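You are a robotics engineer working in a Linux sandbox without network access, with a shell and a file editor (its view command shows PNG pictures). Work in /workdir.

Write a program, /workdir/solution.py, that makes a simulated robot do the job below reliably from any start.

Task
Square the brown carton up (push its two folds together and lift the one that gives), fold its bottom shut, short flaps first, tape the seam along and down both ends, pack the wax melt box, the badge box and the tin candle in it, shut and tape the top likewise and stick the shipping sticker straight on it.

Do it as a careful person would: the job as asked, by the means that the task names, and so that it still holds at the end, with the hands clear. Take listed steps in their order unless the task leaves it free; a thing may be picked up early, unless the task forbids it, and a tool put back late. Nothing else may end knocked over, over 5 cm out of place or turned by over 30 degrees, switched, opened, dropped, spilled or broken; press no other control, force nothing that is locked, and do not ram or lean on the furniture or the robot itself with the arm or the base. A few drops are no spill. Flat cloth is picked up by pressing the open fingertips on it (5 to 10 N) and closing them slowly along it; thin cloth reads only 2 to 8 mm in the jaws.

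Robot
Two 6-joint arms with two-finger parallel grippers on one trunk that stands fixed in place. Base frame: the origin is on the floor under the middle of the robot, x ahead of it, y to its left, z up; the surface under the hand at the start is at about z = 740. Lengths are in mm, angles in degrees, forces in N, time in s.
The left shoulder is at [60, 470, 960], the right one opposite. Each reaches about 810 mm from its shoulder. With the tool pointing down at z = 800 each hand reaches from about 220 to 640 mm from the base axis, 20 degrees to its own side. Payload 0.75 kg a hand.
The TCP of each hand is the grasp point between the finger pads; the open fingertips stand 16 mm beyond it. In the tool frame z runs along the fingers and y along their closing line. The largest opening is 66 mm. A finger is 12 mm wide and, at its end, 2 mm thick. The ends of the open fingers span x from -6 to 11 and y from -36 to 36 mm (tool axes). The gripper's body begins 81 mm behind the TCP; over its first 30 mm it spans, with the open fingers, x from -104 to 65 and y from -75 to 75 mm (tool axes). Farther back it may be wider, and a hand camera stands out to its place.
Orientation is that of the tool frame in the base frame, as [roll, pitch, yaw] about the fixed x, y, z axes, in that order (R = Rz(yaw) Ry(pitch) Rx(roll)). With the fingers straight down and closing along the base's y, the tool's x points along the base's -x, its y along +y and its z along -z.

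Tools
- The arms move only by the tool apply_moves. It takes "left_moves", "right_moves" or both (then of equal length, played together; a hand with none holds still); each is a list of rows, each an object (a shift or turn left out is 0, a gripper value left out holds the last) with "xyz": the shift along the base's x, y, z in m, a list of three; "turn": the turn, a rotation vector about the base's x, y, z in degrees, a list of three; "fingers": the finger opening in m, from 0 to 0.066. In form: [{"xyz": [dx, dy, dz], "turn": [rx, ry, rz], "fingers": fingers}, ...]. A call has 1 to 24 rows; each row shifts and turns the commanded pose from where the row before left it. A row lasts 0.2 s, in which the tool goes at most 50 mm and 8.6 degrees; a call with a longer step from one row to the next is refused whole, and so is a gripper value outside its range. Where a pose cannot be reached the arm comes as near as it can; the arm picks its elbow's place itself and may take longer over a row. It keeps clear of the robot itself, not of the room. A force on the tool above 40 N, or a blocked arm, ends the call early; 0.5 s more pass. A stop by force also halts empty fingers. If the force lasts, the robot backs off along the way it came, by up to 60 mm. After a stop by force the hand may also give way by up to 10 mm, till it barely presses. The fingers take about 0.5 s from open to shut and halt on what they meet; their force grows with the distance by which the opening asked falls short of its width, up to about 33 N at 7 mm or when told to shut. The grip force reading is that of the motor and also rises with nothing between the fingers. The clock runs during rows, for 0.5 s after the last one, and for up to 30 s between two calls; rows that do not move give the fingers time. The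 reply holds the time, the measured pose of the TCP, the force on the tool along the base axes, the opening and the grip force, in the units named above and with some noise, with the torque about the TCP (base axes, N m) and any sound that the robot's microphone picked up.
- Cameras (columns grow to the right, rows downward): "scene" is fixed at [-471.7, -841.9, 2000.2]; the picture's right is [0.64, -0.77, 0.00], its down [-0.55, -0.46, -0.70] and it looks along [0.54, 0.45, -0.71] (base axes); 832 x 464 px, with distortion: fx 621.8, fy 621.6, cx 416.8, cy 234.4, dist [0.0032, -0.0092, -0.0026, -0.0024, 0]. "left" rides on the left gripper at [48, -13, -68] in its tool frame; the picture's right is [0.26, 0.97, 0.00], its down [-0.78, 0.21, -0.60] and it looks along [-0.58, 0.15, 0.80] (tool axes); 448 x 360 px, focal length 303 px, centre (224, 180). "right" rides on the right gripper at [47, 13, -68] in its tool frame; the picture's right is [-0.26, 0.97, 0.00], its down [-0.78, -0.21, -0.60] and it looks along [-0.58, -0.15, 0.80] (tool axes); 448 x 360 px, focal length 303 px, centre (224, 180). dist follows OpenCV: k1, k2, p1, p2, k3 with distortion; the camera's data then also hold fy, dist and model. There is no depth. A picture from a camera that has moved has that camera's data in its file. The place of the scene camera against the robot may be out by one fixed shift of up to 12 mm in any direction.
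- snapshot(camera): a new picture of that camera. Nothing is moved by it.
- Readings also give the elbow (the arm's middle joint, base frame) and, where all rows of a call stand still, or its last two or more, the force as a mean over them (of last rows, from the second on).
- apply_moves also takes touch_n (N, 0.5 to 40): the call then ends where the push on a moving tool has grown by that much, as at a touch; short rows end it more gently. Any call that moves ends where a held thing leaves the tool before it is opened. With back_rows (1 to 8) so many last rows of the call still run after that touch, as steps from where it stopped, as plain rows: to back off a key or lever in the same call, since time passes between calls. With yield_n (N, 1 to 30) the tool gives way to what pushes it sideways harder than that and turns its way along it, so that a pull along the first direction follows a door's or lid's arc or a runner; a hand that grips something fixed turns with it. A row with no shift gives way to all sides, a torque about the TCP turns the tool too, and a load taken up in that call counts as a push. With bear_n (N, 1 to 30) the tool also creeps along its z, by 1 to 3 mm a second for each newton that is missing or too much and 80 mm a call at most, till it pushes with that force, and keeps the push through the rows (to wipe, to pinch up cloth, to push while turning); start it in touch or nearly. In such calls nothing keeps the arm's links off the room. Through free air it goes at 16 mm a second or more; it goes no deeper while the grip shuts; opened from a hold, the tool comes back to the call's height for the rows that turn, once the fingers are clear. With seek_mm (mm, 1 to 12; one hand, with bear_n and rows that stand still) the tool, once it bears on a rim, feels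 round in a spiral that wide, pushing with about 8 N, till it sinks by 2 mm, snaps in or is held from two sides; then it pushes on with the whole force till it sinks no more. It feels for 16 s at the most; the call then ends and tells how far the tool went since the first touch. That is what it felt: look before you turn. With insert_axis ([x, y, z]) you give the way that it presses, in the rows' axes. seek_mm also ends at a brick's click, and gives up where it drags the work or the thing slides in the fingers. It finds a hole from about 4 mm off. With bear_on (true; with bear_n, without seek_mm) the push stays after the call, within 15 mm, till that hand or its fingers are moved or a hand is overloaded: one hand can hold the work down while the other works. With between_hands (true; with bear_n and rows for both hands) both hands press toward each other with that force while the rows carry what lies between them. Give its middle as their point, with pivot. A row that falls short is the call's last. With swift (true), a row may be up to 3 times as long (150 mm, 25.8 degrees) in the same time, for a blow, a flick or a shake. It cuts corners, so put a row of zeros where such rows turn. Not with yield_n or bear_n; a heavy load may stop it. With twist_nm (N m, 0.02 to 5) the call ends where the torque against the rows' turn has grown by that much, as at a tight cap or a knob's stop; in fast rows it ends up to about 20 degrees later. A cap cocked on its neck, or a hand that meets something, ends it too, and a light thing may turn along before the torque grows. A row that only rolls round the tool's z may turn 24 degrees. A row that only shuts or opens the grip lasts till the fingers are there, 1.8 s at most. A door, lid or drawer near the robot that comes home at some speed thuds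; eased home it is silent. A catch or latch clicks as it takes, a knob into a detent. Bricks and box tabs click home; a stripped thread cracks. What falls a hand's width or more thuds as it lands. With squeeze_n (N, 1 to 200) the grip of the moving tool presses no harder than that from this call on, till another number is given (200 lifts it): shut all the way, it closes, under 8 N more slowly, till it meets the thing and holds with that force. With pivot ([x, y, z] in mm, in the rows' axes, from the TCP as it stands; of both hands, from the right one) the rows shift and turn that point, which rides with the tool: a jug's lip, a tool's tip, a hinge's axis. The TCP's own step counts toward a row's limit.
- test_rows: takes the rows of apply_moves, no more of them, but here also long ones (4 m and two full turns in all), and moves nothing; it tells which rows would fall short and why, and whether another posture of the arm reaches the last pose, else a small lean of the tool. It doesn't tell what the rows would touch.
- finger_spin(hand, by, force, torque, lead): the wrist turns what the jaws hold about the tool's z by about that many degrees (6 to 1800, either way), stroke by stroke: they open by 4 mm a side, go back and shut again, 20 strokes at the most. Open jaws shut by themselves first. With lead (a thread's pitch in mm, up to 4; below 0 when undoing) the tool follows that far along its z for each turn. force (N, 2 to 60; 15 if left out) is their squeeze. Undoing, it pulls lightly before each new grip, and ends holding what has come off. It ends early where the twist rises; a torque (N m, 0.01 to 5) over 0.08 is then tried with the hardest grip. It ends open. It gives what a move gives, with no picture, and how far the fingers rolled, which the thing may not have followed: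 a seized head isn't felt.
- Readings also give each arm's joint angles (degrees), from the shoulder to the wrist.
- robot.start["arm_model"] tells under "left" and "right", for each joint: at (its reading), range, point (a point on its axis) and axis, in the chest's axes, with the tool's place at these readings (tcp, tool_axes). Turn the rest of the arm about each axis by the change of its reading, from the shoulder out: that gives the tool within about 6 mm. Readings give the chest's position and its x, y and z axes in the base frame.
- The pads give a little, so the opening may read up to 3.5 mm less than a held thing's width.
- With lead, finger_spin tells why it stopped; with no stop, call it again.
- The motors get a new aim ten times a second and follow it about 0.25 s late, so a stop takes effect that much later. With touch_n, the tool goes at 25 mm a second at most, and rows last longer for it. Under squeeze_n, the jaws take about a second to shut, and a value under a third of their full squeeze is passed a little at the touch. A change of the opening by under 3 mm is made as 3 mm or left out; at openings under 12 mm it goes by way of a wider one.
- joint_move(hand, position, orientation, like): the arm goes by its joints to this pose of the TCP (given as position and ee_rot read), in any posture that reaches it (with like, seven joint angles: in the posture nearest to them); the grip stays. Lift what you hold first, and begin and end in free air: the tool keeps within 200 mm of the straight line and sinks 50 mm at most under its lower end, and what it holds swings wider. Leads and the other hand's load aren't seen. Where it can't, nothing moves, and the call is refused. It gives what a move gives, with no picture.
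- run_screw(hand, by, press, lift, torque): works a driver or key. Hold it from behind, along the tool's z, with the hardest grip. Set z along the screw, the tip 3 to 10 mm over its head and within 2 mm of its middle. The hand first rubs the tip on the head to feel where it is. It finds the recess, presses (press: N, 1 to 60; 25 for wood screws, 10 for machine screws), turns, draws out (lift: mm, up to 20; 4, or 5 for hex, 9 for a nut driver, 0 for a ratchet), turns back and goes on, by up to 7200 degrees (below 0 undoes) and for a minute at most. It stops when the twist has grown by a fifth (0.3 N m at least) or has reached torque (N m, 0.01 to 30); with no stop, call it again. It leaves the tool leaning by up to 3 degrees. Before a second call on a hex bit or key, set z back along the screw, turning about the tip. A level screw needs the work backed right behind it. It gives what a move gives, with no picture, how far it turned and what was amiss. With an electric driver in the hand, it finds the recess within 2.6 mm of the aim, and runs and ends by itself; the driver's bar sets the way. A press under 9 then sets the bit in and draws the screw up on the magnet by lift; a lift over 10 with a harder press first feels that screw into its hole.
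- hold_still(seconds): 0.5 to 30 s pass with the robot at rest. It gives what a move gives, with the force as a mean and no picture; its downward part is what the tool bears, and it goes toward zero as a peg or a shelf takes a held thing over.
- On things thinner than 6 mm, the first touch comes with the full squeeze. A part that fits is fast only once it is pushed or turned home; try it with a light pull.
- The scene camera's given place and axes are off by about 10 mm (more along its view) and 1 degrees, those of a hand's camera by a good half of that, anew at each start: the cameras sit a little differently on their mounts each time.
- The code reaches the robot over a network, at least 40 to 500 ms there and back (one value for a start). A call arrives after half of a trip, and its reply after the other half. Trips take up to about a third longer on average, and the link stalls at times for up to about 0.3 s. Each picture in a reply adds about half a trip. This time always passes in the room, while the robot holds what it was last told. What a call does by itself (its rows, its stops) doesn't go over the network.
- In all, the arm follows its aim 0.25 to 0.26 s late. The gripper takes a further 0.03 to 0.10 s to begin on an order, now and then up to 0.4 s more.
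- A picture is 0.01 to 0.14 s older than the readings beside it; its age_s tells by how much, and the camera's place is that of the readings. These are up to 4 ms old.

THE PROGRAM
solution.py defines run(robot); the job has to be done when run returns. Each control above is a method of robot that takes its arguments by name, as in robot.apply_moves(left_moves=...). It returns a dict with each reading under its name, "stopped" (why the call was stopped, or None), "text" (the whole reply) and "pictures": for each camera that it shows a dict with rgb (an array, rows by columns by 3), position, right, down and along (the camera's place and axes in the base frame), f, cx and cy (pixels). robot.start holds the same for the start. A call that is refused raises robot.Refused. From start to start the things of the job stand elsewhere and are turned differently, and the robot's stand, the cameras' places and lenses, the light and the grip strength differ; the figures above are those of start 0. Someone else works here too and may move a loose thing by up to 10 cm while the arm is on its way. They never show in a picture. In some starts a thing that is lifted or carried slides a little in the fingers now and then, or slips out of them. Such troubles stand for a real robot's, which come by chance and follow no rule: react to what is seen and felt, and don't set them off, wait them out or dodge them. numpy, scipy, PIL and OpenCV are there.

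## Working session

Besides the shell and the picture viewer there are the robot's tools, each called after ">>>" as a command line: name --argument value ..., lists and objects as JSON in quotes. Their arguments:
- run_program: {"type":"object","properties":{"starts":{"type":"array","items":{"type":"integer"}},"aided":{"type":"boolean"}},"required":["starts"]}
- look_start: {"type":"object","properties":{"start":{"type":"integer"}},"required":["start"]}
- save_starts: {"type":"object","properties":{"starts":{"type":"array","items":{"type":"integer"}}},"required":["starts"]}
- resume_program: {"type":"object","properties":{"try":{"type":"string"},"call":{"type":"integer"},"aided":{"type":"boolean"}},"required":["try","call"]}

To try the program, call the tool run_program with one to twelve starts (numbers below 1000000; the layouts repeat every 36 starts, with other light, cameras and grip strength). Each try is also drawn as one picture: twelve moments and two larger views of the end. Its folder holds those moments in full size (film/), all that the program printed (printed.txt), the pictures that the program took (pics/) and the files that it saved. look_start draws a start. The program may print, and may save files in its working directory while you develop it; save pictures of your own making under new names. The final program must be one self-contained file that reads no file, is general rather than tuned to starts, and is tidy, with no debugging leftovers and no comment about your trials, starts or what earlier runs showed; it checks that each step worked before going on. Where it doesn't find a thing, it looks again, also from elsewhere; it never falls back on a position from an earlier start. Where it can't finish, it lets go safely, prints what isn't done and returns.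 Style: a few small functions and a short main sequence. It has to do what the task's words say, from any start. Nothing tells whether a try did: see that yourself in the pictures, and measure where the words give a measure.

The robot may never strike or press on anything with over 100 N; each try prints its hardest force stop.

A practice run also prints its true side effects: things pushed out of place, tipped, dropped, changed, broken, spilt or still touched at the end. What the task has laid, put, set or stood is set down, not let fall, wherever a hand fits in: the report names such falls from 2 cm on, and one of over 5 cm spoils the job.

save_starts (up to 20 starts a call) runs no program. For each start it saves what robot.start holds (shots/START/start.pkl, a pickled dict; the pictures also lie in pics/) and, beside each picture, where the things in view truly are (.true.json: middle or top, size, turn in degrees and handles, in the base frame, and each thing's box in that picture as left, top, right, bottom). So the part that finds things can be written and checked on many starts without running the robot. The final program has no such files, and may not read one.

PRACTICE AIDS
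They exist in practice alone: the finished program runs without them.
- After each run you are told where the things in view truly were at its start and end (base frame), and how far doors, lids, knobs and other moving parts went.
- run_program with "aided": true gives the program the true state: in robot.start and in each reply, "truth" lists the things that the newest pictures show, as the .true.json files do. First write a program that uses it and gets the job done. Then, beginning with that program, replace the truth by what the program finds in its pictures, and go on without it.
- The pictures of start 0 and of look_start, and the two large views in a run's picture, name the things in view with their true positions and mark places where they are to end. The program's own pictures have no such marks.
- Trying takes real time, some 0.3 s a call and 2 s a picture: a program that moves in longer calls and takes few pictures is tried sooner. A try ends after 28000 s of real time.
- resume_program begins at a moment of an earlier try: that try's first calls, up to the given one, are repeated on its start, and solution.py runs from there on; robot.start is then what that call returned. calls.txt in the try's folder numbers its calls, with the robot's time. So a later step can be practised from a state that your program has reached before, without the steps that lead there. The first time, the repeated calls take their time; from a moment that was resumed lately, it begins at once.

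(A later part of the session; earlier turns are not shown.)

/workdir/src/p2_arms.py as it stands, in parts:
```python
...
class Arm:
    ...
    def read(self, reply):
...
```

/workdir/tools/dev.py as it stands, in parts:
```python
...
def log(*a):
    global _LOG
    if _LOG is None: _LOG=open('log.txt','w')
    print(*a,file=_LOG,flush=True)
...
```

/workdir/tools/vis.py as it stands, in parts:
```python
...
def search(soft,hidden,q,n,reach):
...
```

```bash
cd /workdir; cat src/p8_tape.py
```

```text
# ---------------------------------------------------------------- the tape gun

GUN_PARKING = on_table(420, -650, 5, 29)
GUN_TURNING = GUN_PARKING.carry(Pose(-40 * X, rotation(180 * Y)))
GUN_GRASP = Pose(vec(-53, -17, -20), frame(leaning(X, 13), -X))
GUN_HANDLE, GUN_HUB = block(vec(-90, -17, 2), (128, 19, 27)), drum(vec(37, 10, 25), 35.5, 2)
GUN_FACES = {0: [GUN_HUB, GUN_HANDLE],
             180: [block(vec(-99, -17, 7), (106, 19, 27)), GUN_HUB[GUN_HUB[:, 1] > 26] - vec(4, 1, 46)]}
ROLLER = vec(141.5, -50.5, 0)
GUN_OUTLINE = np.vstack([drum(ROLLER - UP, 12.5, 56), drum(vec(33, 9, -1), 53.5, 56),
                         [(-45, -32, -29), (-45, 22, -29), (-152, -17, -15)]])
ON_THE_END, SWIVEL = 120.5, 2.4
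# The fingers' place along the parked gun, their height, and the hand's lean towards its handle.
TURNING_OVER = [(70, 0, 0), (35, 120, -8), (-10, 280, -25), (-25, 280, 45),
                (-45, 190, 40), (-85, 100, 28), (-110, 0, 13)]
# The roller's height over the top, and the gun's pitch.
UP_THE_FAR_END = [(-50, 83), (-50, 83), (-48, 83), (-36, 81), (-24, 79), (-13, 77), (-6, 76)]
DOWN_THE_NEAR_END = (-10, -16, -25, -34, -43, -51)
# The roller's place along the seam and over the top, the gun's pitch, and the push along the seam and upwards.
ONTO_THE_TOP = [(120.5, 0, 74, -7, 0), (120.5, 7, 72, -5, -1), (114, 15, 68, -1.5, -.5), (96, 15, 66, 0, 0), (93, 13, 66, 0, -7),
                (85, 13, 66, 0, -11), (74, 13, 66, 0, -11), (62, 13, 66, 0, -11)]
ALONG_THE_SEAM = [(40, 13, 60, 0, -11), (10, 13, 54, 0, -11), (-20, 13, 48, 0, -11), (-50, 13, 42, 0, -11),
                  (-80, 13, 38, 0, -11), (-95, 13, 35, 0, -11), (-106, 13, 32, 0, -11), (-117, 12, 28, 0, -6),
                  (-126, 6, 24, 0, -1), (-126, -6, 20, 1, 0)]


def grasp_gun(job, grasp, way):
    """Takes the lying gun by its handle, in a posture that can follow the way."""
    rig, arm, gun, before = job.rig, job.rig.right, job.gun, job.gun.pose
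    rig.enter({arm: [before.carry(grasp).moved(130 * UP).opened(OPEN), *way]})
    if gun.locate([rig.view(arm), rig.view()]) and before.steps_to(gun.pose, 25, 10) > 1:
        raise Trouble("the tape gun has been moved")
    grasp = gun.pose.carry(grasp).opened(46)
    rig.go(arm, grasp.moved(50 * UP), free=True)
    rig.go(arm, grasp, step=15, touch_n=18)
    rig.take_hold(arm, 20)


def release_gun(job, place):
    rig, arm = job.rig, job.rig.right
    rig.grip(arm, 46)
    rig.go(arm, arm.goal.moved(110 * UP))
    rig.leave(arm)
    job.gun.pose = place


def handle_grasp(along, slant, tilt=0, side=-1):
    axes = rotation(tilt * X) @ frame(leaning(X, slant), side * X)
    return Pose(vec(along, -17, 0) + TIP * axes[:, 2], axes)


def lay_gun_flat(job):
    """For a gun that stands on its edge or leans on something: drawn off by its handle and tipped, it falls flat."""
    rig, arm, obstacles = job.rig, job.rig.right, job.obstacles()
    views = look_over_table(rig, 270)
    target = find_handle(views)[0].p
    for x, y in ((330, -680), (450, -560), (420, -360)):
        views += look(rig, arm, vec(x, y, 1080), target)
    handle, quality = find_handle(views)
    if quality < .4:
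        raise Trouble("the tape gun is nowhere to be seen")

    def path_with(tilt, slant, side, tip):
        grasp = handle_grasp(0, slant, tilt, side).moved(17 * Y)
        pick = handle.carry(grasp)
        end = on_table(400, -600, bearing(handle.R[:, 0]), 45)
        tipped = end.carry(Pose(ZERO, rotation(tip * X))).carry(grasp)
        return [pick.moved(-110 * pick.R[:, 2]).opened(OPEN), pick, end.carry(grasp)._replace(p=vec(400, -600, pick.p[2] + 5)),
                end.carry(grasp), tipped, tipped.moved(-70 * tipped.R[:, 2])]

    options = itertools.product((0, 20, -20, 40, -40), (0, 20, -20, 40, -40), (1, -1), (50, -50))
    path = choose((path_with(*option) for option in options if abs(option[0] + option[3]) <= 50),
                  lambda path: leeway(arm, path, obstacles), 8)
    rig.enter({arm: path})
    rig.go(arm, path[1], step=15, touch_n=18)
    rig.grip(arm, 0, squeeze_n=200)
    rig.go(arm, *path[2:-1], step=15, turn=5)
    rig.grip(arm, OPEN)
    rig.go(arm, path[-1], step=20)
    rig.leave(arm)


def find_handle(views):
    """The pose of the gun's handle, however the gun lies, and how well it fits."""
    def handle(numbers):
        return Pose(numbers[:3], rotation(numbers[3] * UP) @ rotation(numbers[4] * Y))

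    spots = [spot(views, ("red",), height, 40) + height * UP for height in (45, 120, 210)]
    guesses = [(*(centre + off * heading(angle)), angle, 0) for centre in spots for angle in range(0, 180, 30) for off in (0, 120, -120)]
    numbers, quality = best_fit(lambda n: placed(handle(n), [block(ZERO, (120, 25, 25))]), guesses, (30, 30, 30, 30, 20), views, ("red",))
    return handle(numbers), quality


def turn_gun_over(job):
    """For a gun on its wrong face: lifted by its handle's end, it swivels to hang, and is swung over and laid down."""
    rig, arm = job.rig, job.rig.right
    path = arm.easiest([GUN_PARKING.carry(handle_grasp(along, -lean, 0, side)).moved(height * UP)
                        for along, height, lean in TURNING_OVER] for side in (1, -1))
    grasp_gun(job, GUN_TURNING.inverse().carry(path[0]), path)
    rig.go(arm, *path[1:], step=20, turn=6)
    release_gun(job, GUN_PARKING)


def slide_gun(job, place):
    """Slides the gun to the place; one that has fallen may need another grasp, two goes, or to be turned over."""
    try:
        job.find(job.gun, sweeps=1)
    except Trouble:
        return lay_gun_flat(job)
    arm, start = job.rig.right, job.gun.pose
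    wrong_face = bool(start.R[2, 2] < 0)
    place = GUN_TURNING if wrong_face else place
    if start.steps_to(place, 25, 12) == 1:
        return turn_gun_over(job) if wrong_face else True
    grasps = [GUN_GRASP][wrong_face:] + [handle_grasp(-85, slant, tilt + 180 * wrong_face, side) for tilt in (0, 20, -20)
                                         for slant in (0, 20, -20, -45) for side in (-1, 1)]
    ends = [place, start.towards(place, .5), start._replace(p=(start.p + place.p) / 2)]

    def way(end, grasp):
        return [start.carry(grasp).moved(3 * UP), end.carry(grasp).moved(3 * UP), end.carry(grasp)]

    obstacles = job.obstacles()
    end, grasp = choose(itertools.product(ends, grasps), lambda option: leeway(arm, way(*option), obstacles, way(*option)), 8)
    grasp_gun(job, grasp, way(end, grasp))
    job.rig.go(arm, *way(end, grasp), step=15, turn=4)
    release_gun(job, end)


def upright_gun(roller, u, pitch):
    axes = frame(np.cross(u, UP), slope(u, -pitch))
    return Pose(roller - axes @ ROLLER, axes)


def raising(lying):
    """The gun's way to upright. Its nose stays on the table, since carried level it would swivel in the fingers."""
    hand, way = lying.carry(GUN_GRASP).p, []
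    for part in np.linspace(0, 1, 11):
        axes = lying.towards(upright_gun(ZERO, heading(-55), 80), part).R
        x, y, _ = hand + part * vec(76, 124, 0) - axes @ GUN_GRASP.p
        lift = np.interp(part, (0, .25, .6, 1), (0, 2, 2, 32))
        way.append(Pose(vec(x, y, TABLE + lift - (GUN_OUTLINE @ axes[2]).min()), axes))
    return way


def rolling(carton, hold, along, height, pitch, forward=0, upward=0):
    """The hand's pose for the roller to press on the carton there."""
    gun = upright_gun(carton.at(along, 0, height), carton.u, pitch)
    return gun.carry(hold).pushing(forward * carton.u + upward * UP)


def bear_gun(arm, hold):
    arm.tool, arm.centre, arm.weight = *placed(hold.inverse(), [ROLLER, vec(26, 0, 0)]), 4


def slipped(slide, swivel):
    """The hand's pose on the gun, which always swivels a little under its weight."""
    return Pose(GUN_GRASP.p - slide * X, rotation(-swivel * Y) @ GUN_GRASP.R)


def see_hold(job):
    """Measures how the gun sits in the fingers, and makes sure that the carton has stayed."""
    rig, hand = job.rig, job.rig.right.pose
    views = look(rig, rig.left, job.carton.at(-70, 110, 240), hand.p) + [rig.view()]
    (slide, swivel, *_), quality = fit(lambda n: placed(hand.moved(n[2:]).carry(slipped(*n[:2]).inverse()), [GUN_HANDLE]),
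                                       (0, SWIVEL, 0, 0, 0), (8, 3, 3, 3, .5), views, job.gun.colours)
    job.check_carton(views[-1:])
    if quality < .25 or abs(slide) > 18 or abs(swivel - SWIVEL) > 7:
        raise Trouble("the tape gun has slipped in the fingers")
    return slipped(slide, (swivel + SWIVEL) / 2)


def holding_paths(carton, lean):
    """The left hand first holds both long flaps down, then, out of the gun's way, only the carton."""
    back = heading(carton.angle + 150)
    across = Pose(carton.at(-40, 0, 4), frame(leaning(back, lean), back))
    aside = Pose(carton.at(-10, 58, 4), frame(leaning(carton.w, 50), -carton.w))
    return [across.moved(110 * UP + 70 * carton.w).opened(OPEN), across.moved(62 * UP),
            across.pushing(-8 * UP), across.pushing(-16 * UP),
            across, across.moved(30 * UP + 10 * carton.w), across.moved(40 * UP + 130 * carton.w), aside.moved(40 * UP),
            aside.pushing(-8 * UP), aside.pushing(-15 * UP)]


def lowest_pitch(roller_height):
    """A low pitch keeps the blade off the near end and the twist on the grip small; the robot's platform limits it."""
    return max(13, 20 + .37 * (835 - roller_height))


def run_gun(job, hold):
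    """Rolls the tape up the far end, along the seam and down the near end, and tilts the gun there till it cuts.

    Tape that sticks is heard ripping off the roll.
    """
    rig, (left, right), carton = job.rig, job.rig.arms, job.carton
    holding = left.easiest(holding_paths(carton, lean) for lean in (40, 45, 50))
    top, aside = carton.at(0, 0, 0), 0

    def roller():
        return right.pose.p + right.pose.R @ right.tool - top

    def roll(*step):
        nonlocal aside
        rig.go(right, rolling(carton, hold, *step).moved(aside * carton.w), step=5, turn=3)
        aside = np.clip(aside - .6 * roller() @ carton.w, -12, 12)

    def roll_on_end(steps, inward, push):
        rig.heard, most = "", push + 3.5
        for height, pitch in steps:
            roll(-inward * ON_THE_END, height, pitch, inward * push)
            push = push if "rip" in rig.heard else min(push + 1.2, most)

    rig.enter({left: holding})
    rig.go(left, holding[1], free=True)
    rig.go(left, *holding[2:4], step=8)
    rig.go(right, rolling(carton, hold, 140, -50, 83), rolling(carton, hold, 130, -50, 83), step=15, free=True)
    roll_on_end(UP_THE_FAR_END, -1, 9.5)
    if rig.heard.count("rip") < 2:
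        raise Trouble("the tape did not stick to the far end")
    for step in ONTO_THE_TOP:
        roll(*step)
    rig.go(left, *holding[4:8], step=25)
    rig.go(left, *holding[8:], step=8)
    for along, height, *rest in ALONG_THE_SEAM:
        roll(along, min(height, roller()[2] + 3) if along > -100 else height, *rest)
    steps = [(height, lowest_pitch(top[2] + height)) for height in DOWN_THE_NEAR_END]
    roll_on_end(steps, 1, 10.5)
    for pitch in np.arange(max(steps[-1][1], 27) + 5, 60, 5):
        if "snap" not in rig.heard:
            roll(-ON_THE_END, -52, pitch, 7)


def lay_gun_down(job, way, hold):
    """From anywhere on the carton, back along the way that it was raised."""
    rig, (left, right), carton = job.rig, job.rig.arms, job.carton
    roller = right.pose.p + right.pose.R @ right.tool
    if right.opening > 12 and abs((roller - carton.pose.p) @ carton.w) < 60:
        off = right.pose.moved(20 * unit(roller - carton.pose.p))
        rig.strive(right, off, off.moved(max(0, carton.at(0, 0, 35)[2] - roller[2]) * UP), step=15)
        rig.back_off(left)
        way = way[:-1] + [upright_gun(carton.at(10, -170, 35), heading(carton.angle - 15), 65)]
    rig.retrace(right, [pose.carry(hold) for pose in way])
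    right.drop_load()
    release_gun(job, way[0])


def shows_tape(views, points, across, normal, enough):
    """Whether each of the points of a face is more orange, in some view of that face, than the card beside it."""
    def contrast(view):
        warmth = [sample(paint(view)["warmth"], view.project(points + off * across), np.nan) for off in (-10, 10, -46, 46)]
        return np.nan_to_num(np.minimum(*warmth[:2]) - np.maximum(*warmth[2:]))

    seen = [contrast(view) for view in views if unit(view.camera.p - points[0]) @ normal > .25]
    return np.max([np.zeros(len(points)), *seen], axis=0) > enough


def seam_is_taped(job, carton):
    return shows_tape(job.views, np.array([carton.at(along, 0, 0) for along in range(-91, 92, 14)]), carton.w, UP, .4)


def is_taped(job):
    """Whether the pictures show tape all along the seam and down the near end."""
    carton = job.carton
    if min(carton.left, carton.right) < 80 or not seam_is_taped(job, carton).all():
        return False
    end = np.array([carton.at(-HALF_LENGTH - 2, 0, -down) for down in (18, 28, 38)])
    views = job.views + look(job.rig, job.rig.left, carton.at(-225, 70, 160), end[1])
    return shows_tape(views, end, carton.w, -carton.u, .1).all()


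def tape(job):
    rig, arm, carton = job.rig, job.rig.right, job.see_carton()
    if is_taped(job):
        return True
    if not any(carton.is_at(place, 20, 6) for place in SEALING_PLACES):
        if carton.right < 80:
            drag(job, SEALING_PLACES)
        else:
            clasp(job, job.clear_place(SEALING_PLACES, lambda place: carton.put(place).parts()))
        return False
    job.repeat(slide_gun, GUN_PARKING, tries=9)
    grasp_gun(job, GUN_GRASP, [pose.carry(GUN_GRASP) for pose in raising(job.gun.pose)[:2]])
    way = raising(job.gun.pose) + [upright_gun(carton.at(150, -170, -20), heading(carton.angle - 25), 83)]
    fresh, hold = slipped(0, SWIVEL), slipped(80, SWIVEL)  # till it is seen, it may have slid to the handle's end
    bear_gun(arm, fresh)
    try:
        rig.go(arm, *[pose.carry(fresh) for pose in way[1:]], rolling(carton, fresh, 140, -20, 83), step=20, turn=5, free=True)
        hold = see_hold(job)
        bear_gun(arm, hold)
        job.expect(carton._replace(left=90, right=90, near=90, far=90))
        run_gun(job, hold)
    finally:
        lay_gun_down(job, way, hold)
```

```bash
cd /workdir; grep -E "^====" runs/089_start13/log.txt | cut -c1-100; for s in 15 17; do echo "######## $s"; W=190 tools/st 089_start$s tape_top; done
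```

```text
==== find_everything call 0 real 0 sim 0.0
==== clear_the_bench call 40 real 257 sim 47.0
==== erect call 136 real 1269 sim 254.4
==== stand call 294 real 2018 sim 489.0
==== shut_bottom call 311 real 2108 sim 520.6
==== tape_bottom call 398 real 2628 sim 682.4
==== flip call 489 real 3341 sim 858.7
==== flare call 507 real 3482 sim 898.9
==== fill call 531 real 3674 sim 955.5
==== shut_top call 613 real 4260 sim 1106.3
==== tape_top call 693 real 4651 sim 1252.2
==== gun_back call 783 real 5151 sim 1416.7
==== sticker call 800 real 5202 sim 1440.6
==== end call 837 real 5421 sim 1510.5
######## 15
==== tape_top call 700 real 4941 sim 1492.9
## taped False
## [703] look_at tape gun 427.7 -650.6 3.2 8.4 | true ([429.0, -650.0, 769.0], 4.0, 0)
## [707] grasp_gun tape gun 425.4 -653.2 3.3 9.0 | true ([429.0, -650.0, 769.0], 4.0, 0)
! REFUSED joint_move it found no way there; nothing moved
## [720] check_carton upright 372.3 -115.1 -1.2 89.8 flaps 51 77 44 -70 q 0.68 | true 370.5 -108.9 792.1 az 178.4 uz 0.00 vz 1.00 th 89 ft=50 rt=88 bt=52 bb=90 lt=88
## hold: roller nominal 137.6 0.3 -22.6 fit 138.1 4.3 -27.3 raw  [np.float64(0.86)] true ('136.5 9.8 -25.8', '-1.5 1.9 -1.0')
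! heard: rip
## TROUBLE the tape did not stick to the far end
! heard: snap
## [764] see_carton upright 352.4 -118.2 4.9 75.3 flaps 90 90 90 90 q 0.13 | true 319.3 -157.0 792.2 az 136.9 uz 0.00 vz 1.00 th 89 ft=46 rt=88 rb=90 bt=51 bb=90 lt=88
## [764] see_carton upright 320.1 -160.7 -42.9 90.7 flaps 52 83 65 -179 q 0.69 | true 319.3 -157.0 792.2 az 136.9 uz 0.00 vz 1.00 th 89 ft=46 rt=88 rb=90 bt=51 bb=90 lt=88
## taped False
## TROUBLE the right arm cannot follow its path
## [773] see_carton upright 320.7 -159.0 -42.9 91.3 flaps 50 83 63 -180 q 0.74 | true 319.3 -157.0 792.2 az 136.9 uz 0.00 vz 1.00 th 89 ft=46 rt=88 rb=90 bt=51 bb=90 lt=88
## taped False
## TROUBLE the right arm cannot follow its path
## [782] see_carton upright 320.4 -159.1 -43.1 91.1 flaps 50 83 62 -179 q 0.72 | true 319.3 -157.0 792.2 az 136.9 uz 0.00 vz 1.00 th 89 ft=46 rt=88 rb=90 bt=51 bb=90 lt=88
## taped False
## TROUBLE the right arm cannot follow its path
## [791] see_carton upright 319.8 -158.9 -43.1 91.1 flaps 50 83 62 -179 q 0.72 | true 319.3 -157.0 792.2 az 136.9 uz 0.00 vz 1.00 th 89 ft=46 rt=88 rb=90 bt=51 bb=90 lt=88
## taped False
## TROUBLE the right arm cannot follow its path
## [800] see_carton upright 319.4 -158.5 -43.1 91.1 flaps 50 83 62 -179 q 0.72 | true 319.3 -157.0 792.2 az 136.9 uz 0.00 vz 1.00 th 89 ft=46 rt=88 rb=90 bt=51 bb=90 lt=88
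## taped False
## TROUBLE the right arm cannot follow its path
## TROUBLE the right arm cannot follow its path
==== FAILED Traceback (most recent call last):
######## 17
==== tape_top call 683 real 4663 sim 1319.7
## taped False
## [686] look_at tape gun 428.3 -644.8 3.4 8.7 | true ([421.0, -644.0, 769.0], 3.0, 0)
## [690] grasp_gun tape gun 424.6 -647.0 3.3 9.1 | true ([421.0, -644.0, 769.0], 3.0, 0)
! REFUSED joint_move it found no way there; nothing moved
## [703] check_carton upright 373.1 -104.2 -5.6 92.3 flaps 50 88 47 88 q 0.86 | true 373.0 -104.6 792.0 az 174.1 uz -0.00 vz 1.00 th 88 ft=50 rt=88 bt=53 lt=88
## hold: roller nominal 137.0 2.2 -21.0 fit 137.2 4.3 -22.9 raw  [np.float64(0.9)] true ('133.4 13.2 -22.4', '2.0 1.8 -1.8')
! heard: rip
## TROUBLE the tape did not stick to the far end
! heard: snap
## [747] see_carton upright 333.6 -151.2 -24.2 92.5 flaps 90 90 90 90 q 0.23 | true 310.5 -153.9 792.1 az 137.3 uz -0.00 vz 1.00 th 88 ft=46 rt=88 bt=52 lt=88 lb=90
## [747] see_carton upright 309.4 -155.2 -41.6 89.2 flaps 46 88 55 88 q 0.73 | true 310.5 -153.9 792.1 az 137.3 uz -0.00 vz 1.00 th 88 ft=46 rt=88 bt=52 lt=88 lb=90
## taped False
## TROUBLE the right arm cannot follow its path
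## [756] see_carton upright 310.2 -155.7 -41.7 90.7 flaps 46 88 53 88 q 0.91 | true 310.5 -153.9 792.1 az 137.3 uz -0.00 vz 1.00 th 88 ft=46 rt=88 bt=52 lt=88 lb=90
## taped False
## TROUBLE the right arm cannot follow its path
## [765] see_carton upright 307.1 -155.1 -41.4 88.4 flaps 46 88 53 88 q 0.85 | true 310.5 -153.9 792.1 az 137.3 uz -0.00 vz 1.00 th 88 ft=46 rt=88 bt=52 lt=88 lb=90
## taped False
## TROUBLE the right arm cannot follow its path
## [774] see_carton upright 307.5 -155.4 -41.6 88.7 flaps 46 88 53 88 q 0.86 | true 310.5 -153.9 792.1 az 137.3 uz -0.00 vz 1.00 th 88 ft=46 rt=88 bt=52 lt=88 lb=90
## taped False
## TROUBLE the right arm cannot follow its path
## [783] see_carton upright 308.2 -155.9 -41.5 88.9 flaps 45 88 53 88 q 0.86 | true 310.5 -153.9 792.1 az 137.3 uz -0.00 vz 1.00 th 88 ft=46 rt=88 bt=52 lt=88 lb=90
## taped False
## TROUBLE the right arm cannot follow its path
## TROUBLE the right arm cannot follow its path
==== FAILED Traceback (most recent call last):
```

```bash
cd /workdir; W=175 tools/st 089_start15 tape_top . | sed -n '14,75p'
```

```text
## [720] check_carton upright 372.3 -115.1 -1.2 89.8 flaps 51 77 44 -70 q 0.68 | true 370.5 -108.9 792.1 az 178.4 uz 0.00 vz 1.00 th 89 ft=50 rt=88 bt=52 bb=90 lt=88
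## hold: roller nominal 137.6 0.3 -22.6 fit 138.1 4.3 -27.3 raw  [np.float64(0.86)] true ('136.5 9.8 -25.8', '-1.5 1.9 -1.0')
[721] jump l 341 219 1031 q 49 -20 123 -19 40 27
[722] enter l 336.0 -35.8 958.2 e 0.7 2.8 -1.3 F -1 3 -1 P 0 0 0  op 65.7 q 71 24 82 -35 46 57
[723] run_gun l 332.7 -108.2 908.7 e 0.1 0.4 -2.8 F -1 4 -1 P 0 0 0  op 65.7 q 74 41 64 -36 49 60
[724] run_gun l 328.9 -111.6 849.9 e -3.8 -3.0 0.4 F 2 -2 14 P 0 0 -16  op 65.3 q 74 45 67 -40 43 67
[725] run_gun r 514.3 -94.9 993.7 e 2.0 0.4 -3.3 F 5 2 -7 P 0 0 0 Mz 0.09 roller 130 -1 -53 op 21.8 q 20 42 86 110 80 42
[726] roll r 488.6 -83.4 992.8 e -14.2 11.5 -4.2 F 7 1 -6 P -9 0 0 Mz -0.59 roller 108 9 -54 op 22.4 q 22 40 90 110 80 40
[727] roll r 483.2 -83.9 992.6 e -19.4 16.3 -4.5 F 9 2 -6 P -11 0 0 Mz -0.60 roller 103 7 -54 op 22.8 q 22 39 91 109 81 40
[728] roll r 480.4 -85.4 992.5 e -22.1 18.9 -6.5 F 8 2 -6 P -12 0 0 Mz -0.66 roller 101 4 -54 op 22.8 q 22 39 91 109 81 39
! heard: rip
[729] roll r 471.3 -88.7 1004.1 e -24.0 18.0 -7.1 F 7 1 -7 P -13 0 0 Mz -0.63 roller 94 1 -43 op 23.4 q 22 36 93 108 81 39
[730] roll r 465.7 -87.8 1014.0 e -22.5 18.6 -9.1 F 8 2 -6 P -13 0 0 Mz -0.52 roller 94 1 -33 op 23.4 q 22 34 94 108 81 39
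[731] roll r 458.6 -87.8 1025.3 e -22.6 18.3 -8.6 F 8 2 -6 P -13 0 0 Mz -0.57 roller 94 1 -21 op 23.4 q 22 32 96 108 80 37
[732] roll r 454.5 -87.8 1033.6 e -23.2 18.2 -7.1 F 6 1 -7 P -13 0 0 Mz -0.57 roller 94 1 -13 op 23.4 q 23 31 97 108 80 37
## TROUBLE the tape did not stick to the far end
[733] strive r 471.6 -86.9 1042.9 e -1.3 1.5 1.4 F -3 -2 -3 P 0 0 0 Mz -0.05 roller 114 3 -3 op 22.1 q 22 32 92 107 79 39
[734] strive r 470.4 -88.3 1089.2 e -2.5 0.1 -0.0 F 1 0 -7 P 0 0 0 Mz 0.17 roller 109 1 43 op 21.8 q 22 27 90 105 78 47
[735] strive l 328.8 -113.6 852.3 e -0.0 -2.0 2.5 F -1 4 7 P 0 0 0  op 66.0 q 74 46 66 -40 43 67
[736] strive l 328.9 -114.1 853.0 e 0.0 -2.5 3.1 F 0 2 6 P 0 0 0  op 66.0 q 74 45 66 -40 43 68
[737] strive l 294.3 -93.2 900.3 e -2.6 -2.5 4.2 F 2 -5 -1 P 0 0 0  op 65.7 q 77 36 75 -40 45 70
[738] strive l 293.7 -92.9 937.0 e -3.2 -2.1 1.0 F -1 -1 -2 P 0 0 0  op 65.7 q 77 34 71 -37 51 64
[739] strive l 339.3 216.7 1035.2 e -0.7 -3.3 5.2 F 1 -2 1 P 0 0 0  op 65.7 q 49 -21 123 -17 40 28
[740] strive l 339.1 217.3 1034.6 e -0.9 -2.7 4.6 F 2 -2 1 P 0 0 0  op 65.7 q 48 -21 123 -16 40 27
[741] strive r 330.9 -242.8 1076.5 e 0.2 2.6 1.6 F 3 1 -6 P 0 0 0 Mz 0.17 roller 12 -168 37 op 21.8 q 5 -8 144 109 84 15
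! heard: snap
[742] strive r 450.1 -548.3 988.0 e 1.1 0.3 1.9 F -1 0 -3 P 0 0 0 Mz 0.17 roller 79 -450 -59 op 21.8 q -43 20 132 104 93 17
[743] strive r 441.4 -558.1 977.2 e 0.4 2.2 1.8 F -1 2 -3 P 0 0 0 Mz 0.17 roller 87 -496 -64 op 21.8 q -46 23 123 89 96 15
[744] strive r 433.2 -569.2 958.5 e 0.3 3.0 0.9 F -2 1 -3 P 0 0 0 Mz 0.27 roller 101 -540 -71 op 21.8 q -47 27 113 76 98 11
[745] strive r 425.6 -583.8 935.8 e 0.8 0.4 2.4 F -3 2 -3 P 0 0 0 Mz 0.23 roller 120 -580 -73 op 21.8 q -47 31 103 65 100 6
[746] strive r 418.1 -597.2 905.8 e 1.4 -0.9 2.1 F -3 2 -2 P 0 0 0 Mz 0.22 roller 142 -612 -77 op 21.8 q -46 34 96 53 99 0
[747] strive r 410.6 -608.8 881.4 e 2.1 -0.0 3.6 F -4 2 -3 P 0 0 0 Mz 0.17 roller 167 -628 -72 op 21.8 q -44 35 91 43 98 -7
[748] strive r 402.8 -620.9 851.4 e 2.5 0.5 2.0 F -2 2 0 P 0 0 0 Mz 0.01 roller 191 -634 -69 op 21.8 q -41 36 90 32 93 -16
[749] strive r 393.8 -634.9 823.5 e 1.5 -0.7 2.9 F 2 -2 -3 P 0 0 0 Mz 0.06 roller 206 -632 -67 op 21.8 q -39 35 91 23 85 -23
[750] strive r 387.5 -648.1 795.6 e 3.1 -0.9 2.3 F 2 -2 -4 P 0 0 0 Mz 0.07 roller 219 -622 -67 op 21.8 q -36 33 95 14 75 -27
[751] strive r 379.9 -663.3 772.7 e 3.2 -3.0 4.1 F 2 -2 -4 P 0 0 0 Mz 0.12 roller 224 -605 -67 op 21.8 q -33 31 101 5 63 -30
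[752] strive r 372.9 -675.2 752.2 e 3.9 -1.7 3.2 F 3 -3 -4 P 0 0 0 Mz 0.10 roller 223 -579 -72 op 21.8 q -30 30 109 -7 50 -29
[753] release_gun r 371.2 -673.5 751.6 e 2.2 0.0 2.6 F 3 -2 -1 P 0 0 0  op 45.9 q -30 29 109 -7 49 -29
[754] release_gun r 370.0 -672.1 859.8 e 1.0 1.4 0.8 F 0 0 -1 P 0 0 0  op 45.9 q -29 16 105 -6 67 -31
[755] leave r 357.5 -399.8 1029.2 e -2.5 0.2 -0.8 F -3 0 -1 P 0 0 0  op 65.7 q 13 -3 97 1 96 8
[756] strive l 338.0 218.0 1034.9 e -2.0 -2.0 4.9 F 0 -1 1 P 0 0 0  op 65.7 q 48 -21 123 -16 40 28
[757] strive l 338.0 218.1 1034.9 e -2.0 -1.9 4.9 F 1 -1 1 P 0 0 0  op 65.7 q 49 -21 123 -16 40 28
[758] strive r 358.5 -400.2 1030.8 e -1.5 -0.2 0.8 F -2 0 -2 P 0 0 0  op 65.7 q 13 -3 96 1 96 8
[759] strive r 358.7 -400.2 1030.9 e -1.3 -0.2 0.9 F -1 0 0 P 0 0 0  op 65.7 q 13 -3 96 1 96 8
[760] jump l 344 183 1062 q 27 10 83 36 95 -21
[762] jump r 348 -375 1065 q -4 6 92 36 113 -30
## [764] see_carton upright 352.4 -118.2 4.9 75.3 flaps 90 90 90 90 q 0.13 | true 319.3 -157.0 792.2 az 136.9 uz 0.00 vz 1.00 th 89 ft=46 rt=88 rb=90 bt=51 bb=90 lt=88
## [764] see_carton upright 320.1 -160.7 -42.9 90.7 flaps 52 83 65 -179 q 0.69 | true 319.3 -157.0 792.2 az 136.9 uz 0.00 vz 1.00 th 89 ft=46 rt=88 rb=90 bt=51 bb=90 lt=88
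## taped False
## TROUBLE the right arm cannot follow its path
[765] strive l 341.0 221.2 1032.6 e 1.0 1.2 2.6 F 5 -1 1 P 0 0 0  op 65.7 q 23 7 93 35 92 -29
[766] strive l 340.7 221.1 1031.7 e 0.7 1.1 1.7 F 3 -2 0 P 0 0 0  op 65.7 q 23 7 93 35 92 -29
[767] strive r 359.7 -399.9 1029.3 e -0.3 0.1 -0.7 F 1 0 1 P 0 0 0  op 65.7 q -8 9 94 34 110 -37
[768] strive r 359.8 -400.1 1028.5 e -0.2 -0.1 -1.5 F 0 0 1 P 0 0 0  op 65.7 q -8 9 94 33 110 -37
[769] jump l 334 180 1067 q 28 11 82 38 98 -28
[771] jump r 340 -379 1055 q -1 8 89 30 117 -35
## [773] see_carton upright 320.7 -159.0 -42.9 91.3 flaps 50 83 63 -180 q 0.74 | true 319.3 -157.0 792.2 az 136.9 uz 0.00 vz 1.00 th 89 ft=46 rt=88 rb=90 bt=51 bb=90 lt=88
## taped False
## TROUBLE the right arm cannot follow its path
[774] strive l 339.8 218.6 1032.4 e -0.2 -1.4 2.4 F 4 -1 1 P 0 0 0  op 65.7 q 22 9 91 36 96 -37
[775] strive l 339.4 219.1 1032.0 e -0.6 -0.9 2.0 F 4 -1 1 P 0 0 0  op 65.7 q 22 9 91 36 96 -37
[776] strive r 360.0 -400.2 1029.4 e 0.0 -0.2 -0.6 F -3 0 0 P 0 0 0  op 65.7 q -3 13 88 27 115 -39
```

```bash
cd /workdir; W=175 tools/st 089_start17 tape_top . | sed -n '24,55p'; echo; W=175 tools/st 089_start13 tape_top . | sed -n '24,55p'
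```

```text
[712] roll r 472.6 -90.5 1002.1 e -23.9 18.3 -6.3 F 10 2 -7 P -13 1 0 Mz -0.65 roller 95 1 -42 op 23.3 q 22 36 96 110 81 37
! heard: rip
[713] roll r 466.7 -90.6 1014.9 e -23.0 17.6 -5.5 F 8 2 -6 P -13 1 0 Mz -0.60 roller 94 0 -29 op 23.3 q 23 34 97 110 80 36
[714] roll r 459.7 -90.0 1024.0 e -23.0 17.6 -7.1 F 8 1 -6 P -13 1 0 Mz -0.65 roller 94 0 -20 op 23.3 q 23 32 98 110 80 35
[715] roll r 456.1 -88.4 1032.5 e -23.2 18.9 -5.4 F 7 2 -6 P -13 1 0 Mz -0.53 roller 94 2 -11 op 23.5 q 23 30 99 110 79 35
## TROUBLE the tape did not stick to the far end
[716] strive r 473.2 -89.4 1042.3 e -1.1 0.2 1.6 F -3 -2 -4 P 0 0 0 Mz 0.03 roller 114 3 -1 op 22.3 q 22 31 94 109 79 37
[717] strive r 473.1 -89.7 1085.1 e -1.2 -0.1 -1.7 F 0 -1 -6 P 0 0 0 Mz 0.18 roller 110 2 41 op 21.6 q 22 27 92 107 77 44
[718] strive l 331.7 -111.7 865.5 e 1.9 -4.4 11.9 F 0 0 3 P 0 0 0  op 65.9 q 71 41 72 -33 38 61
[719] strive l 331.9 -112.1 866.4 e 2.1 -4.8 12.8 F -1 0 3 P 0 0 0  op 65.9 q 71 41 71 -33 38 61
[720] strive l 300.4 -87.3 904.6 e 1.4 -3.0 4.9 F 2 -4 -2 P 0 0 0  op 65.9 q 73 32 80 -34 41 63
[721] strive l 298.6 -85.1 941.8 e -0.4 -0.9 2.2 F 0 0 -3 P 0 0 0  op 65.9 q 73 29 78 -30 45 58
[722] strive l 341.5 218.9 1037.0 e 1.5 -1.1 7.0 F 2 -2 1 P 0 0 0  op 65.9 q 42 -22 124 -2 38 11
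[723] strive l 340.8 219.4 1036.4 e 0.8 -0.6 6.4 F 2 -2 1 P 0 0 0  op 65.9 q 42 -22 124 -2 38 11
[724] strive r 326.4 -240.0 1076.4 e 0.2 -0.3 4.0 F 3 0 -6 P 0 0 0 Mz 0.12 roller 13 -171 40 op 21.6 q 8 -10 147 113 82 13
! heard: snap
[725] strive r 446.6 -541.6 983.9 e -2.0 1.2 0.5 F -2 1 -3 P 0 0 0 Mz 0.12 roller 96 -442 -61 op 21.6 q -41 20 135 104 95 15
[726] strive r 439.3 -553.8 973.5 e -1.5 1.1 0.7 F -2 2 -3 P 0 0 0 Mz 0.19 roller 107 -490 -66 op 21.6 q -45 23 124 89 97 13
[727] strive r 432.5 -566.8 957.0 e -0.5 0.3 1.9 F -2 2 -3 P 0 0 0 Mz 0.24 roller 124 -536 -69 op 21.6 q -46 27 114 76 99 10
[728] strive r 424.4 -579.8 933.3 e -0.8 -0.3 2.0 F -2 2 -3 P 0 0 0 Mz 0.26 roller 144 -572 -74 op 21.6 q -46 30 105 64 100 6
[729] strive r 417.7 -591.5 905.8 e 0.2 0.3 3.9 F -2 3 -2 P 0 0 0 Mz 0.12 roller 171 -600 -75 op 21.6 q -45 33 98 53 100 -1
[730] strive r 410.6 -604.1 880.0 e 1.0 0.1 3.7 F -2 3 -1 P 0 0 0 Mz 0.04 roller 197 -617 -70 op 21.6 q -43 35 93 42 98 -8
[731] strive r 403.4 -616.4 853.3 e 1.6 0.2 4.9 F -4 4 1 P 0 0 0 Mz -0.10 roller 220 -621 -66 op 21.6 q -41 35 91 32 94 -16
[732] strive r 395.2 -630.4 824.2 e 1.2 -1.2 4.3 F 3 -3 -2 P 0 0 0 Mz 0.02 roller 235 -620 -65 op 21.6 q -38 34 92 22 86 -22
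[733] strive r 387.5 -643.9 796.6 e 1.2 -2.1 3.7 F 3 -2 -4 P 0 0 0 Mz 0.11 roller 245 -610 -67 op 21.8 q -35 33 96 13 77 -26
[734] strive r 379.8 -658.8 772.8 e 1.1 -4.3 4.3 F 2 -1 -3 P 0 0 0 Mz 0.16 roller 249 -594 -67 op 21.6 q -32 31 102 3 65 -29
[735] strive r 372.4 -670.3 753.5 e 1.4 -3.1 4.5 F 3 -2 -3 P 0 0 0 Mz 0.16 roller 246 -568 -70 op 21.8 q -29 29 109 -8 51 -28
[736] release_gun r 372.7 -669.1 754.2 e 1.7 -2.0 5.2 F 2 -2 -1 P 0 0 0  op 45.8 q -28 29 110 -8 51 -28
[737] release_gun r 370.5 -668.3 860.6 e -0.6 -1.1 1.6 F -1 0 -2 P 0 0 0  op 45.8 q -28 16 106 -7 69 -31
[738] leave r 357.3 -400.6 1030.4 e -2.7 -0.6 0.4 F -4 -1 -2 P 0 0 0  op 65.7 q 13 -2 96 0 98 8
[739] strive l 341.3 219.7 1037.5 e 1.3 -0.3 7.5 F 1 -3 1 P 0 0 0  op 65.9 q 42 -22 124 -1 38 10
[740] strive l 341.4 219.9 1037.4 e 1.4 -0.1 7.4 F 2 -1 2 P 0 0 0  op 65.9 q 41 -22 125 -1 37 10

[718] roll r 475.5 -125.3 1004.1 e -17.3 15.0 -7.6 F 9 1 -7 P -13 1 0 Mz -0.70 roller 101 0 -43 op 22.8 q 17 33 99 111 82 36
[719] roll r 467.4 -124.3 1016.2 e -18.3 15.4 -7.4 F 9 1 -7 P -13 1 0 Mz -0.63 roller 100 1 -31 op 22.8 q 17 30 101 111 82 35
! heard: rip
[720] roll r 461.4 -124.3 1026.5 e -17.2 15.3 -7.8 F 8 1 -6 P -13 1 0 Mz -0.65 roller 100 0 -21 op 22.8 q 17 28 102 110 82 35
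[721] roll r 456.6 -124.8 1033.8 e -18.5 14.7 -7.3 F 8 1 -7 P -13 1 0 Mz -0.67 roller 99 -1 -13 op 22.8 q 17 27 103 110 81 34
[722] roll r 454.4 -126.2 1043.4 e -13.8 12.2 -3.0 F 6 1 -5 P -7 1 0 Mz -0.15 roller 103 0 -3 op 22.4 q 17 25 104 111 81 32
[723] roll r 450.9 -128.5 1049.7 e -10.2 9.1 -2.8 F 5 2 -5 P -5 1 -1 Mz -0.06 roller 109 -2 4 op 21.8 q 17 24 105 111 81 30
[724] roll r 438.3 -132.1 1057.0 e -2.8 2.1 -1.0 F 4 2 -6 P -1 0 0 Mz 0.23 roller 108 -7 13 op 21.8 q 18 21 108 112 80 26
[725] roll r 418.2 -128.0 1057.4 e 1.5 -0.5 1.1 F 3 1 -6 P 0 0 0 Mz 0.22 roller 96 -4 16 op 21.4 q 19 18 113 114 80 21
! heard: rip
[726] roll r 412.0 -124.5 1052.5 e -2.1 -0.0 -1.8 F 3 1 -1 P 0 0 -7 Mz 0.06 roller 93 -3 12 op 21.4 q 20 18 114 114 79 20
[727] roll r 404.8 -122.7 1050.5 e -1.5 -0.9 -3.8 F 3 1 1 P 0 0 -11 Mz -0.28 roller 91 -4 12 op 21.4 q 20 17 115 114 79 17
! heard: rip
[728] roll r 395.1 -119.7 1049.9 e -0.5 -1.2 -4.4 F 4 1 1 P 0 0 -11 Mz -0.32 roller 82 -2 11 op 21.8 q 21 16 117 114 78 16
! heard: rip
[729] roll r 382.8 -117.1 1049.8 e -1.0 -1.1 -4.5 F 4 1 1 P 0 0 -11 Mz -0.31 roller 69 -1 11 op 21.8 q 23 14 119 115 78 15
[731] run_gun l 369.5 -83.1 892.1 e 3.7 -2.9 2.6 F 0 0 1 P 0 0 0  op 66.0 q 52 39 76 54 40 96
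[732] run_gun l 368.0 -79.7 848.6 e 2.1 0.5 -0.9 F -1 1 17 P 0 0 -15  op 66.0 q 52 43 78 59 38 90
! heard: rip
[733] roll r 341.0 -110.9 1044.0 e -0.9 0.2 -4.0 F 3 1 2 P 0 0 -11 Mz -0.19 roller 42 1 11 op 21.8 q 26 10 127 118 77 6
! heard: rip, rip
[734] roll r 291.8 -106.9 1035.3 e -0.8 0.0 -4.2 F 3 2 -1 P 0 0 -11 Mz -0.22 roller 11 0 10 op 21.8 q 31 6 136 123 76 -5
! heard: rip, rip
[735] roll r 244.3 -102.0 1025.2 e -0.1 -0.0 -3.9 F 3 2 -2 P 0 0 -11 Mz -0.22 roller -20 1 10 op 21.8 q 38 3 143 129 75 -16
! heard: rip
[736] roll r 198.0 -97.6 1013.3 e 0.6 -0.0 -3.4 F 3 1 -2 P 0 0 -11 Mz -0.27 roller -50 0 10 op 21.8 q 46 1 150 137 74 -28
! heard: rip, rip
[737] roll r 158.1 -92.4 1004.5 e 1.2 1.0 -2.7 F 1 2 -2 P 0 0 -11 Mz -0.27 roller -80 1 9 op 21.8 q 56 0 154 147 73 -37
! heard: rip
[738] roll r 136.7 -90.2 997.2 e 2.4 1.3 -2.2 F 0 1 2 P 0 0 -11 Mz -0.30 roller -94 1 9 op 21.8 q 62 1 156 153 74 -44
[739] roll r 118.5 -89.6 990.4 e 2.4 0.7 -2.2 F 1 1 1 P 0 0 -11 Mz -0.27 roller -106 0 9 op 21.8 q 67 1 157 159 75 -49
[740] roll r 97.5 -87.3 979.0 e 1.2 0.7 -1.7 F 0 0 -3 P 0 0 -6 Mz 0.35 roller -123 1 2 op 21.4 q 73 4 158 164 77 -54
```

```bash
cd /workdir; cat > tools/rips.py <<'E'
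import glob,re,sys
for f in sorted(glob.glob('runs/0[6-9]*/log.txt')+glob.glob('runs/1*/log.txt')):
    if len(sys.argv)>1 and f<'runs/'+sys.argv[1]: continue
    L=open(f).read().split('\n'); step=''; seq=None
    for i,l in enumerate(L):
        if l.startswith('===='): step=l.split()[1]
        if re.search(r'\] run_gun r',l): seq=[];pend=0
        elif seq is not None:
            if 'heard' in l: pend+=l.count('rip')
            m=re.search(r'\] roll r.*P (\S+) .* roller (\S+) (\S+) (\S+)',l)
            if m: seq.append(f"{m[2]}/{m[4]}"+'*'*pend); pend=0
            if len(seq)==13 or 'TROUBLE' in l:
                res=next((x.split()[-1] for x in L[i:] if '## taped' in x),'?')
                print(f[5:-8],step[5:],' '.join(seq),'TROUBLE' if 'TROUBLE' in l else '',res); seq=None
E
python3 tools/rips.py 075 | cut -c1-200
```

```text
081_start0 bottom 121/-82 116/-85 113/-77 TROUBLE []
081_start3 bottom 119/-52 115/-53* 114/-35* 114/-15* 113/-3 109/5* 106/12 101/15 98/10 95/9 82/9* 68/10 45/9**  []
081_start3 bottom 119/-52 115/-52* 115/-35 115/-15* 110/-1 108/6* 109/13 101/14 99/9 96/9 83/9* 68/9 45/9**  []
081_start3 bottom 120/-52 116/-50* 115/-34 114/-15* 113/-3 109/6* 108/14 101/16 101/9 105/6 99/4 69/7* 41/6**  ?
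082_start0 bottom 118/-50* 116/-50 114/-51 113/-51 111/-51 108/-40* 107/-25 107/-12* 104/0* 101/4 105/8 107/16 101/18  []
082_start0 bottom 123/-51 122/-51 120/-51* 118/-50 116/-38* 114/-25 112/-13* 107/2* 109/7 108/14 102/16 103/11 102/11  ?
082_start13 bottom 123/-49 120/-49 118/-51* 116/-51 115/-52 111/-42 109/-26* 106/-14* 102/-3 113/5* 109/15 102/17 103/13  []
082_start13 bottom 121/-50 119/-51 116/-51* 114/-52 113/-52 110/-42 108/-42 107/-41 104/-28* 103/-27 99/-16* 97/-7 111/6  []
082_start13 bottom 119/-51 117/-51 113/-53* 112/-54 111/-54 109/-42 106/-28* 103/-16* 101/-8 100/-8 109/5 110/13 103/15  ?
082_start16 bottom 119/-50 118/-50 115/-50* 114/-37* 113/-37 111/-24 110/-13* 105/2* 102/4 109/6 105/15 100/16 101/12  []
082_start3 bottom 119/-51* 116/-50 114/-51 111/-41 109/-24* 108/-12* 107/-1 108/5 107/14 100/16 100/13* 100/13 88/12  []
082_start3 bottom 120/-50 117/-49 114/-50* 114/-39* 111/-23 111/-23 108/-12* 102/3* 108/8 108/15 102/16 100/12 98/12  []
082_start3 bottom 119/-51 117/-50 115/-50* 114/-50 113/-39* 111/-25 109/-13* 105/1* 102/3 110/6 110/14 101/16 101/12  ?
082_start33 bottom 123/-50 121/-50 119/-50* 118/-49 116/-39 114/-24 111/-11 96/5 82/7 70/8 64/8 61/8 103/5  []
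085_start0 bottom 116/-55 112/-55 110/-55 106/-44* 105/-31* 104/-20 104/-12* 104/-6 109/4 109/11 102/14 107/11* 110/5  False
085_start0 bottom 113/-52 110/-53 108/-52 105/-41* 103/-29* 103/-17* 103/-10 104/0 108/6 107/13 101/15 99/12* 98/12  True
085_start16 bottom 116/-53* 113/-53 113/-52 113/-41* 113/-28 113/-17* 113/-11 109/0 109/4 109/14 102/14 102/9 101/9*  True
085_start16 top 114/-51* 110/-52 109/-51 109/-41* 109/-29 109/-18* 109/-9 105/-1 107/4 107/13 103/15 98/10* 95/10  True
085_start24 bottom 110/-54* 107/-54 107/-53 106/-40* 106/-30 106/-18 106/-10 103/-2 105/6 106/12 101/14 98/9 94/8*  False
085_start3 bottom 115/-53 110/-53 108/-53 105/-41* 104/-30* 104/-17* 104/-10 105/0 110/5 109/13 101/15 102/14* 100/13  False
085_start3 bottom 116/-53 112/-52 108/-52 104/-40 104/-29* 104/-19* 104/-10 105/0 110/5 109/14 103/16 100/12* 99/12  ?
085_start33 bottom 115/-52* 114/-52 113/-52 112/-39* 112/-27 112/-17* 112/-9 110/0 108/4 109/14 103/15 100/10 100/11*  True
085_start33 top 115/-51* 112/-51 110/-51 110/-39* 110/-29 110/-16* 110/-9 105/0 105/5 106/15 101/16 95/11 92/10*  True
089_start13 bottom 114/-54 109/-54* 108/-55 108/-41 107/-30* 107/-19 107/-12 106/-3 110/3 107/11 95/13 93/11* 90/11  True
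089_start13 top 112/-52 108/-53 104/-53 101/-43* 100/-31 100/-21* 99/-13 103/-3 109/4 108/13 96/16 93/12* 91/12  True
089_start15 bottom 110/-53 105/-53 101/-52 98/-41* 97/-29 97/-18* 96/-11 101/1 108/6 107/14 95/16 94/13* 91/12  True
089_start15 top 108/-54 103/-54 101/-54 94/-43* 94/-33 94/-21 94/-13 TROUBLE False
089_start17 bottom 111/-52 106/-52 103/-52 100/-40* 98/-29* 98/-18* 98/-11 99/-2 105/5 107/14 95/16 95/15* 94/15  True
089_start17 top 109/-52 103/-53 100/-53 95/-42 94/-29* 94/-20 94/-11 TROUBLE False
```

```bash
cd /workdir; W=190 tools/st 089_start34 clear_the_bench | head -40
```

```text
==== clear_the_bench call 40 real 210 sim 47.1
## [43] look_at tape gun 557.2 -592.9 -6.9 8.7 | true ([560.0, -590.0, 769.0], -7.0, 0)
## [47] grasp_gun tape gun 558.7 -592.1 -7.1 9.3 | true ([560.0, -590.0, 769.0], -7.0, 0)
## [57] look_at tape gun 420.8 -647.6 4.9 8.8 | true ([423.0, -645.0, 769.0], 5.0, 0)
## [60] look_at wax melt box 345.0 174.3 -128.1 3.9 3.9 | true ([346.0, 175.0, 756.0], -127.0, 0)
## [63] look_at tin candle 404.9 12.1 8.3 7.5 | true ([406.0, 11.0, 758.0], -114.0, 0)
## [67] carry tin candle 406.2 10.0 -35.1 8.5 | true ([406.0, 11.0, 758.0], -114.0, 0)
## [80] look_at tin candle 442.5 256.8 -165.8 7.6 | true ([440.0, 260.0, 758.0], 57.0, 0)
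## [83] look_at badge box 502.0 -1.9 79.6 8.1 | true ([502.0, 0.0, 754.0], -100.0, 0)
## [87] carry badge box 500.8 -3.3 80.2 7.3 | true ([502.0, 0.0, 754.0], -100.0, 0)
## [99] look_at badge box 367.3 0.6 -179.8 8.8 | true ([367.0, 4.0, 754.0], -180.0, 0)
## [103] carry badge box 365.2 1.3 -179.7 9.1 | true ([367.0, 4.0, 754.0], -180.0, 0)
! heard: thud
## [116] look_at badge box NOT FOUND 0.0 3.4 | true ([271.0, 373.0, 14.0], 75.0, 0)
## [125] find badge box NOT FOUND 0.0 3.1 | true ([271.0, 373.0, 14.0], 75.0, 0)
## [134] find badge box NOT FOUND 0.0 1.6 | true ([271.0, 373.0, 14.0], 75.0, 0)
## [143] find badge box NOT FOUND 0.0 2.5 | true ([271.0, 373.0, 14.0], 75.0, 0)
## TROUBLE the badge box is nowhere to be seen
## [150] look_at badge box NOT FOUND 0.0 3.2 | true ([271.0, 373.0, 14.0], 75.0, 0)
## [159] find badge box NOT FOUND 0.0 2.8 | true ([271.0, 373.0, 14.0], 75.0, 0)
## [168] find badge box NOT FOUND 0.0 3.2 | true ([271.0, 373.0, 14.0], 75.0, 0)
## [177] find badge box NOT FOUND 0.0 2.1 | true ([271.0, 373.0, 14.0], 75.0, 0)
## TROUBLE the badge box is nowhere to be seen
## [184] look_at badge box NOT FOUND 0.0 2.7 | true ([271.0, 373.0, 14.0], 75.0, 0)
## [193] find badge box NOT FOUND 0.0 2.8 | true ([271.0, 373.0, 14.0], 75.0, 0)
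## [202] find badge box NOT FOUND 0.0 2.9 | true ([271.0, 373.0, 14.0], 75.0, 0)
## [211] find badge box NOT FOUND 0.0 2.5 | true ([271.0, 373.0, 14.0], 75.0, 0)
## TROUBLE the badge box is nowhere to be seen
## TROUBLE the badge box is nowhere to be seen
==== FAILED Traceback (most recent call last):
```

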